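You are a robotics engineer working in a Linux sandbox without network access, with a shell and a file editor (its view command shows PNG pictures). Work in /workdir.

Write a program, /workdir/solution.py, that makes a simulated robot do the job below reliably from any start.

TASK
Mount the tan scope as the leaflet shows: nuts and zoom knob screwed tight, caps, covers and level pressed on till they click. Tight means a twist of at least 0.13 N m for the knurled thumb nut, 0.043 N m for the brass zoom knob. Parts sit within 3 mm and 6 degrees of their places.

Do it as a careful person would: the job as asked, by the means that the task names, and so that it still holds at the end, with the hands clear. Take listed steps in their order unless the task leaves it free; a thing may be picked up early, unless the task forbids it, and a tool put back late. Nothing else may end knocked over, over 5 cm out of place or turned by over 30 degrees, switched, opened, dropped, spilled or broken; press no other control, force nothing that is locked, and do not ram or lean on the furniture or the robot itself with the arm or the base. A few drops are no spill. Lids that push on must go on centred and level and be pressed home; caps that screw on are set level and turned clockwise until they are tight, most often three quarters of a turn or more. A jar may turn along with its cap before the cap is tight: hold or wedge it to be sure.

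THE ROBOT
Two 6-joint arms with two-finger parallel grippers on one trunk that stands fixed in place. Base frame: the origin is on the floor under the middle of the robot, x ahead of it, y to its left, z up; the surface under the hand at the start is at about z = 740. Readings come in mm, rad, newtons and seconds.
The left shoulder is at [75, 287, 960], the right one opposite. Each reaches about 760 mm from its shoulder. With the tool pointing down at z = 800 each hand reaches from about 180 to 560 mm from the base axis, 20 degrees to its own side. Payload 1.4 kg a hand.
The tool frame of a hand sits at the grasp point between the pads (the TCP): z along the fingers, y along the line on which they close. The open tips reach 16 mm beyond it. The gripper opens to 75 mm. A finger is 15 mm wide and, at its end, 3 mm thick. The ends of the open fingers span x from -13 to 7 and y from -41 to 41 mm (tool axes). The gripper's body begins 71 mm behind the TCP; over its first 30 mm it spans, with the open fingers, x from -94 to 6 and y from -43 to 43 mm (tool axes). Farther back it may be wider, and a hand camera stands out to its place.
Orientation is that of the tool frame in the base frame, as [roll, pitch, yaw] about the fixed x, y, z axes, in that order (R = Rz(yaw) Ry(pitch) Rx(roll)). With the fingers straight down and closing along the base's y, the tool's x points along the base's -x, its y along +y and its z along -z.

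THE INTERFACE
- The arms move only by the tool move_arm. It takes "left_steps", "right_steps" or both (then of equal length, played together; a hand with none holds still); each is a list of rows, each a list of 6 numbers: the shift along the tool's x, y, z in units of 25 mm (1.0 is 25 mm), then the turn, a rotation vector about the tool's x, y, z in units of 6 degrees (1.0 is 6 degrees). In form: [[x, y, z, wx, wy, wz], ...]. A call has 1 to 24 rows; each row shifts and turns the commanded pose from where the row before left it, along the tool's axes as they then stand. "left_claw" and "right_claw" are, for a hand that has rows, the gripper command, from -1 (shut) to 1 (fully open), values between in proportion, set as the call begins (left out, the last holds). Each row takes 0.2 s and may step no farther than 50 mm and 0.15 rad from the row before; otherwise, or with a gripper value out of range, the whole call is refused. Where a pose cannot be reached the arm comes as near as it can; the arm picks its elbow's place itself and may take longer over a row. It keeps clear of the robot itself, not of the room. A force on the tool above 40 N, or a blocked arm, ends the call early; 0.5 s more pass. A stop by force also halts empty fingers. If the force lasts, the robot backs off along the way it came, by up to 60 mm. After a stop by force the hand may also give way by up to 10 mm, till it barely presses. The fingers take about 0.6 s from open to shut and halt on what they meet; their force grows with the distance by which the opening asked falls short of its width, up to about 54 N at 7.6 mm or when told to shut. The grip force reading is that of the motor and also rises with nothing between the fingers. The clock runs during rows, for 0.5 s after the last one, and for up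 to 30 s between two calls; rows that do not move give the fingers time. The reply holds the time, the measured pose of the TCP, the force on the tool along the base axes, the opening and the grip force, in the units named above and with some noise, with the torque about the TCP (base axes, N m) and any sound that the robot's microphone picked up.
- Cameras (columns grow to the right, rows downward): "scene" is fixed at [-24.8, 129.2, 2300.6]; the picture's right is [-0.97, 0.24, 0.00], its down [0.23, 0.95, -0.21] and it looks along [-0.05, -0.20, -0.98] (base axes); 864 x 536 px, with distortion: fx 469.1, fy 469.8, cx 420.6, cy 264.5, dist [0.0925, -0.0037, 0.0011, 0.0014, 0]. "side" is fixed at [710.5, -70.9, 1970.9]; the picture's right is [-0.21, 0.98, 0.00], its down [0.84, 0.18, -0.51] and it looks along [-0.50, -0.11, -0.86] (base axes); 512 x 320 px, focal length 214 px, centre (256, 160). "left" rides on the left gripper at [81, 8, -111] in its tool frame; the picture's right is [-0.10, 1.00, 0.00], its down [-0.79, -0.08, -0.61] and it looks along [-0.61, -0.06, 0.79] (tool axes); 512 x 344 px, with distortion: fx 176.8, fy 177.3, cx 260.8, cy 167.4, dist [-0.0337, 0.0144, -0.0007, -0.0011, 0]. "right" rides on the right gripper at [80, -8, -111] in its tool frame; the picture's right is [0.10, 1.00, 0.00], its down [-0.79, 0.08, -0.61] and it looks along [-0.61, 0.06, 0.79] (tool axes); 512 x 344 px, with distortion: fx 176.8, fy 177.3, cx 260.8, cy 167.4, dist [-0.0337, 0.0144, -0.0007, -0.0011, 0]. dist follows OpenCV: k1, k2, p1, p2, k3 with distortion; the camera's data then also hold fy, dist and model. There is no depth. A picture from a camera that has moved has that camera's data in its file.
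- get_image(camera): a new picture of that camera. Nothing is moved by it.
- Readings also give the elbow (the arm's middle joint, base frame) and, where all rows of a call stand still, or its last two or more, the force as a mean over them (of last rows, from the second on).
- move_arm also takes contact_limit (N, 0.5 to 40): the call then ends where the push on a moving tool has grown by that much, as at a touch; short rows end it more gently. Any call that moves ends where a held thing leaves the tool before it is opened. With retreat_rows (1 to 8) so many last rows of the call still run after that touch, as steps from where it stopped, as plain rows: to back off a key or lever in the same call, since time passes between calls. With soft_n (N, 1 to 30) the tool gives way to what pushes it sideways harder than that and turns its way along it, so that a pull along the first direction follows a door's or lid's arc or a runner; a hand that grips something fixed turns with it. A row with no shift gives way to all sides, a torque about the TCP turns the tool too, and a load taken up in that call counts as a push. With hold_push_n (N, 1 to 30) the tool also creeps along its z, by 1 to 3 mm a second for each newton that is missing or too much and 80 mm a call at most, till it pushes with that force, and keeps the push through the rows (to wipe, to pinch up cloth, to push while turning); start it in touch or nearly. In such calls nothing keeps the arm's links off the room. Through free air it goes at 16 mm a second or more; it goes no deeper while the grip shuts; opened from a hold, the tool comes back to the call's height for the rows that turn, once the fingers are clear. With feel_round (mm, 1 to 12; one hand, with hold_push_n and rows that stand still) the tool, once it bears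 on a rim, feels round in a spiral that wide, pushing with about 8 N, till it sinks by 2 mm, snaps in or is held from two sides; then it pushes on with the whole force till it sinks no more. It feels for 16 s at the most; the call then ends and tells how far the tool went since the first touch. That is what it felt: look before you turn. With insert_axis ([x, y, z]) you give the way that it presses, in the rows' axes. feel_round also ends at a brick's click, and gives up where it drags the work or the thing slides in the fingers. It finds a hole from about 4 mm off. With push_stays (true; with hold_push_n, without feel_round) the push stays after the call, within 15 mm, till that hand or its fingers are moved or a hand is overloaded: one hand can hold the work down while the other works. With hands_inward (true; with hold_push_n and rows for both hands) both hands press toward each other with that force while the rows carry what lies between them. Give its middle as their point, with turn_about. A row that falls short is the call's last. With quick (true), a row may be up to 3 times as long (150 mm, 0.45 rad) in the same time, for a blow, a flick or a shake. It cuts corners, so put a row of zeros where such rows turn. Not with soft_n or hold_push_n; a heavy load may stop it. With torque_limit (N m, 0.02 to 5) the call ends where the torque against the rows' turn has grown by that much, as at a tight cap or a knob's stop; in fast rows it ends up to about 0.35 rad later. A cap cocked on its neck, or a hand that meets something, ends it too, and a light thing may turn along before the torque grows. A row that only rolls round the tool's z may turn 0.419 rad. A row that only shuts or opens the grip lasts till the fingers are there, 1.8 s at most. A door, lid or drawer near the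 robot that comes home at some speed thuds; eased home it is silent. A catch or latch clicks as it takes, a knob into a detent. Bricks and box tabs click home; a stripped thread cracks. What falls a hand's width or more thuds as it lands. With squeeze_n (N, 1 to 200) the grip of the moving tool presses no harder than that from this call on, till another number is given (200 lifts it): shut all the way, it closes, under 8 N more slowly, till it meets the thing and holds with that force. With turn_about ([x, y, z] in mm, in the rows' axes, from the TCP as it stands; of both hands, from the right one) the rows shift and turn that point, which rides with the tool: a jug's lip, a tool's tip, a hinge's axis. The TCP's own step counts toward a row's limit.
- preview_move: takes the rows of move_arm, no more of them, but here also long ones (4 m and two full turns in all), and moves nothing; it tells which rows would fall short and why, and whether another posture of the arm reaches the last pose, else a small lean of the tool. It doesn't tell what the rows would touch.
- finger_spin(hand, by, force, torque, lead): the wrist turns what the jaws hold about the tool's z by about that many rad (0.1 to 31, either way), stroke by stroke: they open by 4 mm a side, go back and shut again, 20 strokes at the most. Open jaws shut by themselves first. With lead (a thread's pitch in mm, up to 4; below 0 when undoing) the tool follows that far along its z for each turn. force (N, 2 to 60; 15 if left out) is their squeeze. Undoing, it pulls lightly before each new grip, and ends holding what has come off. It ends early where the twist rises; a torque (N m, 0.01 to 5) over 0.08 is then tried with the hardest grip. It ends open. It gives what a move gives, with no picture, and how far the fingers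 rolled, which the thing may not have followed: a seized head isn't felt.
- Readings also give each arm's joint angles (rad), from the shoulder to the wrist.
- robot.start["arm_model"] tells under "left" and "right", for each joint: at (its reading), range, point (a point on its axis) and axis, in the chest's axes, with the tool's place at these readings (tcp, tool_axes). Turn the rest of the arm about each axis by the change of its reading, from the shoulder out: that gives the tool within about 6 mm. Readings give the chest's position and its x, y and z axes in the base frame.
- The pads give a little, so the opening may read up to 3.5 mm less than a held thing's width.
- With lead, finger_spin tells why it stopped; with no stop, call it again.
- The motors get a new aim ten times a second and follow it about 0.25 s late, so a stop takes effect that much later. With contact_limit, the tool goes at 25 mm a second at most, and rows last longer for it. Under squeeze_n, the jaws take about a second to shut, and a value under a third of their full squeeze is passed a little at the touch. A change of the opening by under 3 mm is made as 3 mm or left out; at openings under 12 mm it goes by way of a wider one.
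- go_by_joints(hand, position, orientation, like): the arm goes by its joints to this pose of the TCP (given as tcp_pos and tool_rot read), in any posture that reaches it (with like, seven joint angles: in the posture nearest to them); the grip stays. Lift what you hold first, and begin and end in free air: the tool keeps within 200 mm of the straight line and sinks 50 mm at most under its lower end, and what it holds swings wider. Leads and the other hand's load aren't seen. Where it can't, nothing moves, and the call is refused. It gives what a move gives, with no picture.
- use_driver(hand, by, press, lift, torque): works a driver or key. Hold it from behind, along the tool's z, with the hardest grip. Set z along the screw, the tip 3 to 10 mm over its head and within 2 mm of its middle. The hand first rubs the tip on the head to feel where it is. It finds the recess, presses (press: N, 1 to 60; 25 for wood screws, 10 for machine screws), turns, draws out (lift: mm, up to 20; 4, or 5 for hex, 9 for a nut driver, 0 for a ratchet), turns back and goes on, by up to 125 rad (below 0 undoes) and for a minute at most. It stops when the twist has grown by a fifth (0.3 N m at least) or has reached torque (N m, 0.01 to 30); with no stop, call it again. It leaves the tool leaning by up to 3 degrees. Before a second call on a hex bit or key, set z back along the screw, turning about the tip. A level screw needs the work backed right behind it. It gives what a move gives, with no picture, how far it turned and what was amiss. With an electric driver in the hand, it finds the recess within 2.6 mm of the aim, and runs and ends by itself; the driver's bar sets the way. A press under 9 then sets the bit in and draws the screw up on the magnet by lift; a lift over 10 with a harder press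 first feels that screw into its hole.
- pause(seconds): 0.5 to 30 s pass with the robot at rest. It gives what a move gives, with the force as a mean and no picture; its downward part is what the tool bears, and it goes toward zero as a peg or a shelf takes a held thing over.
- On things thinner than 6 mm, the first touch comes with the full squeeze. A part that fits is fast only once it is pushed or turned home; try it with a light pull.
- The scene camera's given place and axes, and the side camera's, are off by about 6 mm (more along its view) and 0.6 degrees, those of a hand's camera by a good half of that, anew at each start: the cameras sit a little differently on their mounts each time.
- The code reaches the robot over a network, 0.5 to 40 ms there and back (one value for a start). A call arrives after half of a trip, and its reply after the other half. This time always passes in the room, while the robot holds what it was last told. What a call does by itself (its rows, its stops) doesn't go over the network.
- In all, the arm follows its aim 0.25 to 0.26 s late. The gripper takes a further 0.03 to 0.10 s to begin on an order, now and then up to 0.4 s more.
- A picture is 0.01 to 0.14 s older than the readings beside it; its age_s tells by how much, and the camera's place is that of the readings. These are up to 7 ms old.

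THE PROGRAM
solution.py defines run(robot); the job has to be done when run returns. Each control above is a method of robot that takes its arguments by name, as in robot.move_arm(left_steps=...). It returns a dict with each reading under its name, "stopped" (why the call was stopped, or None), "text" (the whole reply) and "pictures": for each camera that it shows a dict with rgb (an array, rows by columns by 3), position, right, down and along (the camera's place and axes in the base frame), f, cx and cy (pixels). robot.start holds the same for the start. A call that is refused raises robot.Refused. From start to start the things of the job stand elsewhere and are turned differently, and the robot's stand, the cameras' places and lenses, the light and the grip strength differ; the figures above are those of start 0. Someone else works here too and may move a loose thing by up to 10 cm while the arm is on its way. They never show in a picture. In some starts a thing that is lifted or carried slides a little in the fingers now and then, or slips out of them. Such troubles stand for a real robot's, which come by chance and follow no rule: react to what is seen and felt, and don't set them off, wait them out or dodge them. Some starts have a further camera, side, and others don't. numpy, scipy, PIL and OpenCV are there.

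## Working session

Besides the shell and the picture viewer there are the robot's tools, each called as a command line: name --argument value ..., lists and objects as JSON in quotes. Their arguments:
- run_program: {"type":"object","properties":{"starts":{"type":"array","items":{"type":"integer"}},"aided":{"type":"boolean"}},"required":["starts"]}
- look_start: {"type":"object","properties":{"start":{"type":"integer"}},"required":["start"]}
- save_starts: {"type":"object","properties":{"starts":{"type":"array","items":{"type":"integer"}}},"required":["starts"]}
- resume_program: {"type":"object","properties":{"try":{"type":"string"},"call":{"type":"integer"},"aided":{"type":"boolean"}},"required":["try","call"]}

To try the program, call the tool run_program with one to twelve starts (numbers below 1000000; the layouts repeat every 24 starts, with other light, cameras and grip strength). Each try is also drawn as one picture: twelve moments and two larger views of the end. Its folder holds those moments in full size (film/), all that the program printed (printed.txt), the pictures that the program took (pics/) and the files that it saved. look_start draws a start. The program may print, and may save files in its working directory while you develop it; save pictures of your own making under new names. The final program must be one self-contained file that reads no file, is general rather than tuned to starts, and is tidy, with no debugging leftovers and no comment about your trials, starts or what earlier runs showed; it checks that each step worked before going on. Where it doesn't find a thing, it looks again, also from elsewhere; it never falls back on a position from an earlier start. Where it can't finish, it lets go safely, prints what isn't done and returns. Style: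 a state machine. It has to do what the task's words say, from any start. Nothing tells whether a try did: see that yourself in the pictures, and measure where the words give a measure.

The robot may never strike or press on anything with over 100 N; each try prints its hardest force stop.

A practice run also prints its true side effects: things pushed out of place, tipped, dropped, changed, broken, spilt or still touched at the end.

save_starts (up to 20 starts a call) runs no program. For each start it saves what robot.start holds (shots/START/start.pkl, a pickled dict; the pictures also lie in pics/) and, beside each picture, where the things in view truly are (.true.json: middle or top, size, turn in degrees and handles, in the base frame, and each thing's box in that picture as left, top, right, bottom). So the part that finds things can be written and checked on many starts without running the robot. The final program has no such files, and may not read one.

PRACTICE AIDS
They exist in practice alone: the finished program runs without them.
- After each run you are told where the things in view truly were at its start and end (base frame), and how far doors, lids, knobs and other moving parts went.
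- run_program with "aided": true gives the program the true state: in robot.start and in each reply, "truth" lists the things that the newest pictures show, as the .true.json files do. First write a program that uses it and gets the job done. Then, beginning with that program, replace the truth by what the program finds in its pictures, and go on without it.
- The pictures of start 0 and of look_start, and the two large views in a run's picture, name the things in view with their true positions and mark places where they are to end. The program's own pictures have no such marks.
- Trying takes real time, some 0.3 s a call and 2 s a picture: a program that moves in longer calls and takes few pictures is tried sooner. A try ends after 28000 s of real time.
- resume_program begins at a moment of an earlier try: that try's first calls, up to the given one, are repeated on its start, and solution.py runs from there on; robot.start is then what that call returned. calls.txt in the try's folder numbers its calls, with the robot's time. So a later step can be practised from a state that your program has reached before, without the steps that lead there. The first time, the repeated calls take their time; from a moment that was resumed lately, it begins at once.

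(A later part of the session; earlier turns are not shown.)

```bash
cd /workdir && ls -la . src dev runs | head -120 && wc -l src/* dev/*.py
```

```text
.:
total 116
drwxr-xr-x  8 agent agent  4096 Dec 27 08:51 .
drwxr-xr-x 22 root  root   4096 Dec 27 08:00 ..
drwxr-xr-x  2 agent agent  4096 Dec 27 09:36 dev
drwxr-xr-x  2 agent agent  4096 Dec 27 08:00 pics
drwxr-xr-x 15 agent agent  4096 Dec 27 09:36 runs
drwxr-xr-x 30 agent agent  4096 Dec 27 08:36 shots
-rw-r--r--  1 agent agent 74066 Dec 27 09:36 solution.py
drwxr-xr-x  2 agent agent  4096 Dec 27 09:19 src
drwxr-xr-x  3 agent agent  4096 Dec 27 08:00 start0
-rw-r--r--  1 agent agent   873 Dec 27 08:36 tab.py

dev:
total 967508
drwxr-xr-x 2 agent agent      4096 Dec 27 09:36 .
drwxr-xr-x 8 agent agent      4096 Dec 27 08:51 ..
-rw-r--r-- 1 agent agent      2935 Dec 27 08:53 P.pkl
-rw-r--r-- 1 agent agent 990580121 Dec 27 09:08 PV.pkl
-rw-r--r-- 1 agent agent       133 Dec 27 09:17 all.py
-rw-r--r-- 1 agent agent      7852 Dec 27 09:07 ba.py
-rw-r--r-- 1 agent agent      1144 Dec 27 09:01 colours.py
-rw-r--r-- 1 agent agent       935 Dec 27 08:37 e1.py
-rw-r--r-- 1 agent agent      1858 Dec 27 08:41 e2.py
-rw-r--r-- 1 agent agent       845 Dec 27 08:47 e3.py
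-rw-r--r-- 1 agent agent      1619 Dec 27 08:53 e4.py
-rw-r--r-- 1 agent agent      2004 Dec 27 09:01 errm.py
-rw-r--r-- 1 agent agent       687 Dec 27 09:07 fitall.py
-rw-r--r-- 1 agent agent      3347 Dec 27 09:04 fitfinger.py
-rw-r--r-- 1 agent agent      4539 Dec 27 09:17 harness.py
-rw-r--r-- 1 agent agent      3217 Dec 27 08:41 lib0.py
-rwxr-xr-x 1 agent agent       220 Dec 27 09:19 mk.sh
-rw-r--r-- 1 agent agent       729 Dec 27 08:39 mont.py
-rw-r--r-- 1 agent agent       471 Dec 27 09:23 ov.py
-rw-r--r-- 1 agent agent      7308 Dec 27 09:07 pm.py
-rw-r--r-- 1 agent agent      1070 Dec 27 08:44 show.py
-rw-r--r-- 1 agent agent      1099 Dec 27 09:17 t1.py
-rw-r--r-- 1 agent agent       796 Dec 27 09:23 t2.py
-rw-r--r-- 1 agent agent       585 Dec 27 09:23 t3.py
-rw-r--r-- 1 agent agent       759 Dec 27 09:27 t4.py
-rw-r--r-- 1 agent agent       571 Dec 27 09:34 t5.py
-rw-r--r-- 1 agent agent       939 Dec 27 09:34 t6.py
-rw-r--r-- 1 agent agent      1077 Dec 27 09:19 x1.py
-rw-r--r-- 1 agent agent      1210 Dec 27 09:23 x2.py
-rw-r--r-- 1 agent agent       744 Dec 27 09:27 x3.py
-rw-r--r-- 1 agent agent      1228 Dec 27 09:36 x4.py
-rw-r--r-- 1 agent agent      6745 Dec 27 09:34 xlib.py

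runs:
total 60
drwxr-xr-x 15 agent agent 4096 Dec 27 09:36 .
drwxr-xr-x  8 agent agent 4096 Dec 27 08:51 ..
drwxr-xr-x  3 agent agent 4096 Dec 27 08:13 002_start1
drwxr-xr-x  4 agent agent 4096 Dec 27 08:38 004_start0
drwxr-xr-x  4 agent agent 4096 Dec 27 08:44 005_start7
drwxr-xr-x  4 agent agent 4096 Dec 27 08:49 006_start5
drwxr-xr-x  4 agent agent 4096 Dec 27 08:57 007_start16
drwxr-xr-x  4 agent agent 4096 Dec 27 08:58 007_start2
drwxr-xr-x  4 agent agent 4096 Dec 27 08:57 007_start9
drwxr-xr-x  3 agent agent 4096 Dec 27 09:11 008_start1
drwxr-xr-x  4 agent agent 4096 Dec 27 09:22 009_start1
drwxr-xr-x  4 agent agent 4096 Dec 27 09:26 010_start1
drwxr-xr-x  4 agent agent 4096 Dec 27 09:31 011_start1
drwxr-xr-x  4 agent agent 4096 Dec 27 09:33 012_start1
drwxr-xr-x  4 agent agent 4096 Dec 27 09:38 013_start1

src:
total 84
drwxr-xr-x 2 agent agent  4096 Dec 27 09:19 .
drwxr-xr-x 8 agent agent  4096 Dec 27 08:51 ..
-rw-r--r-- 1 agent agent  2351 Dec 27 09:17 a_geom.py
-rw-r--r-- 1 agent agent  7820 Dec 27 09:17 b_mesh.py
-rw-r--r-- 1 agent agent  6838 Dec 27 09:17 c_shapes.py
-rw-r--r-- 1 agent agent 16505 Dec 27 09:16 d_vision.py
-rw-r--r-- 1 agent agent  3670 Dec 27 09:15 e_kinematics.py
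-rw-r--r-- 1 agent agent  6402 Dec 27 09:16 f_belief.py
-rw-r--r-- 1 agent agent  5992 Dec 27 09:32 g_arm.py
-rw-r--r-- 1 agent agent  6275 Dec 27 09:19 h_world.py
-rw-r--r-- 1 agent agent  5701 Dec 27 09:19 i_plan.py
    91 src/a_geom.py
   176 src/b_mesh.py
   150 src/c_shapes.py
   326 src/d_vision.py
    75 src/e_kinematics.py
   165 src/f_belief.py
   135 src/g_arm.py
   126 src/h_world.py
   133 src/i_plan.py
     2 dev/all.py
   130 dev/ba.py
    21 dev/colours.py
    24 dev/e1.py
    48 dev/e2.py
    20 dev/e3.py
    28 dev/e4.py
    29 dev/errm.py
    13 dev/fitall.py
    48 dev/fitfinger.py
    81 dev/harness.py
    67 dev/lib0.py
    16 dev/mont.py
     7 dev/ov.py
    76 dev/pm.py
    22 dev/show.py
    16 dev/t1.py
    12 dev/t2.py
     8 dev/t3.py
    14 dev/t4.py
     8 dev/t5.py
    18 dev/t6.py
    19 dev/x1.py
    22 dev/x2.py
    13 dev/x3.py
    20 dev/x4.py
   113 dev/xlib.py
  2272 total
```

```bash
cd /workdir && rm -f dev/PV.pkl && cat src/a_geom.py src/b_mesh.py src/c_shapes.py
```

```text
import functools
import itertools
import math

import cv2
import numpy as np
from scipy.spatial import ConvexHull
from scipy.spatial.transform import Rotation

# ---------------------------------------------------------------------------
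# Rigid motions. Poses are 4 x 4 matrices, lengths are millimetres.
# ---------------------------------------------------------------------------

DEG = math.pi / 180
X, Y, Z = np.eye(3)
DOWN = np.diag([-1.0, 1.0, -1.0])


def norm(v):
    return float(np.linalg.norm(v))


def unit(v):
    v = np.asarray(v, float)
    return v / np.maximum(np.linalg.norm(v, axis=-1, keepdims=True), 1e-12)


def turn(vector):
    """Rotation matrix of a rotation vector."""
    return cv2.Rodrigues(np.array(vector, float))[0]


def rotvec(matrix):
    return Rotation.from_matrix(matrix[:3, :3]).as_rotvec()


def rot(axis, degrees):
    return turn(np.asarray(axis) * degrees * DEG)


def pose(position=(0, 0, 0), rotation=None):
    result = np.eye(4)
    result[:3, 3] = position
    if rotation is not None:
        result[:3, :3] = rotation
    return result


def inverse(frame):
    return pose(-frame[:3, :3].T @ frame[:3, 3], frame[:3, :3].T)


def apply(frame, points):
    return np.asarray(points, float) @ frame[:3, :3].T + frame[:3, 3]


def shifted(frame, shift):
    return pose(frame[:3, 3] + shift, frame[:3, :3])


def nudged(frame, twist):
    """The frame shifted and turned about its own origin, along the outer axes."""
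    return pose(frame[:3, 3] + twist[:3], turn(twist[3:]) @ frame[:3, :3])


def twist_between(start, end):
    return np.r_[end[:3, 3] - start[:3, 3], rotvec(end[:3, :3] @ start[:3, :3].T)]


def travel_of(twist):
    """How far a twist moves things, a turn counted at a hand's length."""
    return norm(twist[:3]) + 150 * norm(twist[3:])


def angle_between(a, b):
    return math.degrees(math.acos(np.clip(unit(a) @ unit(b), -1, 1)))


def align(a, b):
    """Smallest rotation that takes direction a to direction b."""
    axis = np.cross(unit(a), unit(b))
    if norm(axis) < 1e-9:
        axis = np.cross(a, X if abs(unit(a)[0]) < 0.9 else Y)
    return rot(unit(axis), angle_between(a, b))


def hand_axes(yaw=0.0, lean=0.0, side=0.0):
    """Tool axes: fingers down, leaned away from the camera, then yawed."""
    return rot(Z, yaw) @ rot(Y, -lean) @ rot(X, side) @ DOWN


# ---------------------------------------------------------------------------
# Triangle meshes
# ---------------------------------------------------------------------------

# Each material under neutral light: its colour, how much its brightness and its hue vary,
# and how strongly its brightness flickers from pixel to pixel.
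LOOKS = {
    "unknown": ((115, 112, 108), 9.0, 9.0, 8),
    "table": ((160, 124, 84), 0.26, 0.05, 9),
    "green": ((127, 142, 119), 0.20, 0.025, 5),
    "black": ((37, 37, 38), 0.33, 0.05, 6),
    "steel": ((106, 107, 108), 0.42, 0.04, 35),
    "plate": ((89, 91, 94), 0.30, 0.035, 5),
    "tan": ((125, 102, 68), 0.27, 0.04, 7),
    "brass": ((114, 88, 28), 0.32, 0.09, 14),
    "orange": ((132, 60, 23), 0.36, 0.11, 7),
    "red": ((120, 37, 32), 0.30, 0.12, 7),
    "lime": ((165, 185, 72), 0.25, 0.12, 12),
    "wood": ((112, 88, 56), 0.36, 0.05, 7),
    "finger": ((42, 41, 37), 0.42, 0.07, 5),
    "hole": ((18, 17, 17), 0.45, 0.15, 6),
    "label": ((165, 158, 146), 0.30, 0.05, 20),
}
MATERIAL = {name: index for index, name in enumerate(LOOKS)}


class Solid:
    """Triangles with one material each; 'quiet' solids hide things but give no edges."""

    def __init__(self, vertices, faces, materials, quiet=False):
        self.vertices = np.array(vertices, float)
        self.faces = np.array(faces, int)
        self.materials = np.array([MATERIAL[name] for name in materials])
        self.quiet = quiet

    def at(self, position=(0, 0, 0), rotation=None):
        self.vertices = apply(pose(position, rotation), self.vertices)
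        return self


def lathe(profile, material, sides=32, quiet=False):
    """Solid of revolution about z; the (radius, z) profile runs anticlockwise."""
    names = [material] * (len(profile) - 1) if isinstance(material, str) else material
    angles = np.arange(sides) * 2 * math.pi / sides
    vertices, rings = [], []
    for radius, height in profile:
        count = sides if radius > 0 else 1
        rings.append(len(vertices) + np.arange(sides + 1) % count)
        vertices += [(radius * math.cos(a), radius * math.sin(a), height) for a in angles[:count]]
    faces, materials = [], []
    for low, high, name in zip(rings, rings[1:], names):
        for k in range(sides):
            for face in ((low[k], low[k + 1], high[k + 1]), (low[k], high[k + 1], high[k])):
                if len(set(face)) == 3:
                    faces.append(face)
                    materials.append(name)
    return Solid(vertices, faces, materials, quiet)


def rod(radius, low, high, material, sides=24, quiet=False):
    return lathe([(0, low), (radius, low), (radius, high), (0, high)], material, sides, quiet)


def ear_triangles(outline):
    """Triangulates a simple anticlockwise polygon."""
    def area(a, b, c):
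        return (b[0] - a[0]) * (c[1] - a[1]) - (b[1] - a[1]) * (c[0] - a[0])

    left, triangles = list(range(len(outline))), []
    while len(left) > 3:
        for k in range(len(left)):
            ear = left[k - 2], left[k - 1], left[k]
            a, b, c = (outline[i] for i in ear)
            others = (outline[i] for i in left if i not in ear)
            if area(a, b, c) > 1e-6 and not any(
                    min(area(a, b, p), area(b, c, p), area(c, a, p)) > -1e-6 for p in others):
                break
        triangles.append(ear)
        left.remove(ear[1])
    return triangles + [tuple(left)]


def prism(outline, low, high, material, quiet=False):
    """An anticlockwise (x, z) outline drawn out along y; the two ends may be lists."""
    n = len(outline)
    lows, highs = np.broadcast_to(low, n), np.broadcast_to(high, n)
    vertices = [(x, y, z) for ends in (lows, highs) for (x, z), y in zip(outline, ends)]
    faces = []
    for a, b, c in ear_triangles(outline):
        faces += [(a, b, c), (n + a, n + c, n + b)]
    for a in range(n):
        b = (a + 1) % n
        faces += [(a, n + a, n + b), (a, n + b, b)]
    return Solid(vertices, faces, [material] * len(faces), quiet)


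def block(xs, ys, zs, material, quiet=False):
    outline = [(xs[0], zs[0]), (xs[1], zs[0]), (xs[1], zs[1]), (xs[0], zs[1])]
    return prism(outline, ys[0], ys[1], material, quiet)


def loft(sections, material, quiet=False):
    """A solid through rectangles (z, x from, x to, y from, y to), lowest z first."""
    vertices = [(x, y, z) for z, x0, x1, y0, y1 in sections
                for x, y in ((x0, y0), (x1, y0), (x1, y1), (x0, y1))]
    top = len(vertices) - 4
    faces = [(0, 2, 1), (0, 3, 2), (top, top + 1, top + 2), (top, top + 2, top + 3)]
    for base, k in itertools.product(range(0, top, 4), range(4)):
        a, b = base + k, base + (k + 1) % 4
        faces += [(a, b, b + 4), (a, b + 4, a + 4)]
    return Solid(vertices, faces, [material] * len(faces), quiet)


def arc(radius, start, end, centre_z=0.0, steps=12):
    return [(radius * math.cos(a), centre_z + radius * math.sin(a))
            for a in np.linspace(start, end, steps + 1)]


class Mesh:
    """Several solids as one shape, with the edges that can show in a picture."""

    def __init__(self, solids):
        starts = np.cumsum([0] + [len(solid.vertices) for solid in solids])
        self.vertices = np.vstack([solid.vertices for solid in solids])
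        self.faces = np.vstack([solid.faces + start for solid, start in zip(solids, starts)])
        self.materials = np.concatenate([solid.materials for solid in solids])
        quiet = np.concatenate([[solid.quiet] * len(solid.faces) for solid in solids])
        corners = self.vertices[self.faces]
        self.normals = unit(np.cross(corners[:, 1] - corners[:, 0], corners[:, 2] - corners[:, 0]))
        self.centre = (self.vertices.min(0) + self.vertices.max(0)) / 2
        self.radius = np.linalg.norm(self.vertices - self.centre, axis=1).max()
        sides = {}
        for index in np.flatnonzero(~quiet):
            a, b, c = self.faces[index]
            for edge in ((a, b), (b, c), (c, a)):
                sides.setdefault((min(edge), max(edge)), []).append(index)
        table = np.array([edge + tuple(pair) for edge, pair in sides.items() if len(pair) == 2],
                         int).reshape(-1, 4)
        bend = (self.normals[table[:, 2]] * self.normals[table[:, 3]]).sum(1)
        painted = self.materials[table[:, 2]] != self.materials[table[:, 3]]
        keep = painted | (bend < 0.9999)
        self.edges, self.edge_faces = table[keep, :2], table[keep, 2:]
        self.sharp = (painted | (bend < math.cos(40 * DEG)))[keep]

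    def cloud(self):
        """Points all over the surface, about 3 mm apart."""
        corners = self.vertices[self.faces]
        longest = np.linalg.norm(corners - np.roll(corners, 1, 1), axis=2).max(1)
        points = [self.vertices]
        for triangle, count in zip(corners, np.ceil(longest / 2.5).astype(int)):
            a, b = np.triu_indices(count + 1)
            points.append(np.c_[a, b - a, count - b] @ triangle / count)
        points = np.vstack(points)
        return points[np.unique(np.rint(points / 3), axis=0, return_index=True)[1]]


class Hull:
    """A convex piece for clearance checks."""

    def __init__(self, points):
        hull = ConvexHull(points)
        self.corners = hull.points[hull.vertices]
        self.planes = np.unique(hull.equations.round(5), axis=0)
        self.low, self.high = self.corners.min(0), self.corners.max(0)

    def distance(self, points, limit):
        """A lower bound of the distance to the nearest point, up to the limit."""
        near = points[((points > self.low - limit) & (points < self.high + limit)).all(1)]
        return (near @ self.planes[:, :3].T + self.planes[:, 3]).max(1).min(initial=limit)


def box_corners(xs, ys, zs):
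    return np.array(list(itertools.product(xs, ys, zs)), float)


# ---------------------------------------------------------------------------
# The things of the job. The board's frame has its origin on the board's top
# under the middle of the jig; a part goes onto its seat along its own -z.
# ---------------------------------------------------------------------------

BOARD_HALF = np.array([155.0, 430.0])
BOARD_THICKNESS = 12.0
AXIS_HEIGHT = 60.0
SADDLE_TOP = 59.3
STUD_X, STUD_Y, STUD_TOP = 29.0, 52.0, 75.0
EAR = 6.9
SEAT_TOP = 27.0
BOSS_Y, BOSS_TOP = 92.4, 29.3
ALONG_Y = rot(X, -90)


def span(middle, half):
    return middle - half, middle + half


def spot(radius, x, y, z):
    """The dark mouth of a hole."""
    return rod(radius, z - 0.3, z + 0.05, "hole", 16).at((x, y, 0))


def board_shape():
    xs, ys = span(0, BOARD_HALF[0]), span(0, BOARD_HALF[1])
    return Mesh([block(xs, ys, (-BOARD_THICKNESS, -0.1), "wood", quiet=True),
                 block(xs, ys, (-0.2, 0), "green"),
                 block((-152, -136.3), (-416.7, -305.3), (-0.1, 0.1), "label")])


def stands_shape():
    """The pegs, blocks and cradle that the parts are laid out on."""
    solids = [rod(2.1, 0, 11.7, "wood", 10).at((x, y, 0)) for x in (-70.4, -10.1) for y in (-230.4, -285.4)]
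    solids += [block(span(-20, 11.8), span(-370, 11.8), (0, 14), "wood"),
               block(span(101.2, 14.6), span(-371.2, 8.7), (0, 12), "wood"),
               block(span(110, 17), span(215, 11.5), (0, 16), "wood", quiet=True)]
    for place, axes, offset in (((-74, -164, 0), None, 19.3), ((-59, 364, 0), None, 18),
                                ((-70, 281, 0), rot(Z, 90), 14)):
        solids += [block(span(x, 3.5), span(0, 11), (0, 5), "wood", quiet=True).at(place, axes)
                   for x in (-offset, offset)]
    fork = [(-23.4, 0), (23.4, 0), (23.4, 30.3), (15.3, 30.3), (15.3, 19), (-15.3, 19), (-15.3, 30.3), (-23.4, 30.3)]
    solids += [prism(fork, *span(y, 7.8), "wood", quiet=True).at((110, 0, 0)) for y in (153.4, 273.7)]
    return Mesh(solids)


def jig_shape():
    solids = [block(span(0, 45), span(0, 100), (0, 13.8), "plate"),
              block((-43, -25), (-70, 0), (13.7, 13.9), "label"),
              block(span(0, 10.5), span(0, 84), (13.8, 22), "steel", quiet=True),
              block(span(0, 16.8), span(0, 63.7), (18.3, 39.6), "black")]
    dip = math.asin((AXIS_HEIGHT - SADDLE_TOP) / 15.2)
    saddle = ([(-36, 37), (36, 37), (36, SADDLE_TOP)] + arc(15.2, -dip, dip - math.pi, AXIS_HEIGHT)
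              + [(-36, SADDLE_TOP)])
    for y in (-STUD_Y, STUD_Y):
        solids.append(prism(saddle, *span(y, 9.9), "black"))
        solids += [rod(2.4, SADDLE_TOP, STUD_TOP, "steel", 12).at((x, y, 0)) for x in (-STUD_X, STUD_X)]
    return Mesh(solids)


def scope_shape():
    outline = [((0, -154), "hole"), ((23, -154), "hole"), ((23, -161.8), "black"), ((25.7, -161.8), "black"),
               ((25.7, -151.6), "tan"), ((25.7, -120.7), "tan"), ((15, -77.9), "tan"), ((15, 72.1), "tan"),
               ((20.9, 80.9), "tan"), ((20.9, 84.3), "black"), ((22.3, 84.3), "black"), ((22.3, 100.4), "black"),
               ((20.9, 100.4), "tan"), ((20.9, 151.9), "black"), ((20.9, 162.2), "black"),
               ((17.5, 162.2), "hole"), ((17.5, 156), "hole"), ((0, 156), "hole")]
    points, materials = zip(*outline)
    return Mesh([lathe(points, materials, 28).at(rotation=ALONG_Y),
                 block(span(0, 18.2), span(0, 19.4), span(0, 17.8), "tan"),
                 rod(11, 17.8, 32.6, "brass"),
                 rod(8.8, 18.2, 30.2, "brass").at(rotation=rot(Y, -90)),
                 rod(5.6, 21, BOSS_TOP, "tan", 16).at((0, BOSS_Y, 0)),
                 spot(2.2, 0, BOSS_Y, BOSS_TOP)])


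def strap_shape(with_seat):
    inner, outer = math.asin(0.5 / 15.4), math.asin((EAR + 0.5) / 20.6)
    outline = ([(-35.8, 0)] + arc(15.4, math.pi - inner, inner, -0.5) + [(35.8, 0), (35.8, EAR)]
               + arc(20.6, outer, math.pi - outer, -0.5) + [(-35.8, EAR)])
    solids = [prism(outline, -9.8, 9.8, "black")] + [spot(2.7, x, 0, EAR) for x in (-STUD_X, STUD_X)]
    if with_seat:
        solids += [block(span(0, 10.8), span(0, 9.8), (19, SEAT_TOP), "red"), spot(3.5, 0, 0, SEAT_TOP)]
    return Mesh(solids)


def nut_shape():
    profile = [(0, -14.4), (2.5, -14.5), (5.4, -14.5), (5.4, 3), (10.2, 3), (10.2, 14.5), (0, 14.5)]
    return Mesh([lathe(profile, ["hole"] + ["steel"] * 5, 20)])


def knob_shape():
    profile = [(0, -17), (1.9, -17), (1.9, -8), (4.6, -8), (4.6, 0), (7, 0), (7, 17), (0, 17)]
    return Mesh([lathe(profile, ["steel"] * 2 + ["brass"] * 5, 20)])


def level_shape():
    return Mesh([block(span(0, 14.6), span(0, 7.6), (8, 19.7), "red"),
                 block(span(0, 11), span(0, 3.3), (18.7, 20.1), "lime"),
                 rod(3, 0, 8, "black", 12)])


def cup_shape(radius, height, bore, material):
    top = height / 2
    return Mesh([lathe([(0, top - 2.5), (bore, top - 2.5), (bore, -top), (radius, -top), (radius, top), (0, top)],
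                       material, 28)])


# Sections of one finger: z, x from and to, y from and to, counted from the pad.
FINGER = [(-58, -92, 6, 2, 24), (-42, -55, 6, 1.6, 20), (-11.3, -28.4, 6, 0.7, 7.3), (14.7, -5.6, 6, -0.1, 2.6)]
PALM = (-94, 7), (-65, 65), (-200, -55)


@functools.lru_cache(maxsize=8)
def hand_shape(opening):
    half = opening / 2
    return Mesh([loft([(z, a, b, half + c, half + d) for z, a, b, c, d in FINGER], "finger"),
                 loft([(z, a, b, -half - d, -half - c) for z, a, b, c, d in FINGER], "finger"),
                 block(*PALM, "finger", quiet=True)])


@functools.lru_cache(maxsize=None)
def hand_hulls(opening):
    """The fingers, the palm, the wrist and the camera on its stalk."""
    rings = [box_corners((a, b), (opening / 2 + c, opening / 2 + d), [z]) for z, a, b, c, d in FINGER]
    fingers = [Hull(np.vstack(pair) * (1, side, 1)) for pair in zip(rings, rings[1:]) for side in (1, -1)]
    camera = [(x, y, z) for x, z in ((70, -118), (93, -100), (110, -123), (87, -142)) for y in (-26, 26)]
    return fingers + [Hull(box_corners(PALM[0], PALM[1], (-100, -55))),
                      Hull(box_corners((-100, 12), (-56, 56), (-215, -100))),
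                      Hull(camera), Hull(box_corners((0, 85), (-22, 22), (-150, -108)))]


SHAPES = {
    "table": Mesh([block((-260, 700), (-900, 900), (-32, -BOARD_THICKNESS), "table", quiet=True)]),
    "board": board_shape(),
    "stands": stands_shape(),
    "jig": jig_shape(),
    "scope": scope_shape(),
    "red strap": strap_shape(True),
    "plain strap": strap_shape(False),
    "nut": nut_shape(),
    "knob": knob_shape(),
    "large cap": cup_shape(16.9, 20, 12, "black"),
    "small cap": cup_shape(14, 19.4, 9.5, "black"),
    "big cover": cup_shape(29, 17.4, 26, "orange"),
    "small cover": cup_shape(23.6, 17.4, 21, "orange"),
    "level": level_shape(),
}
```

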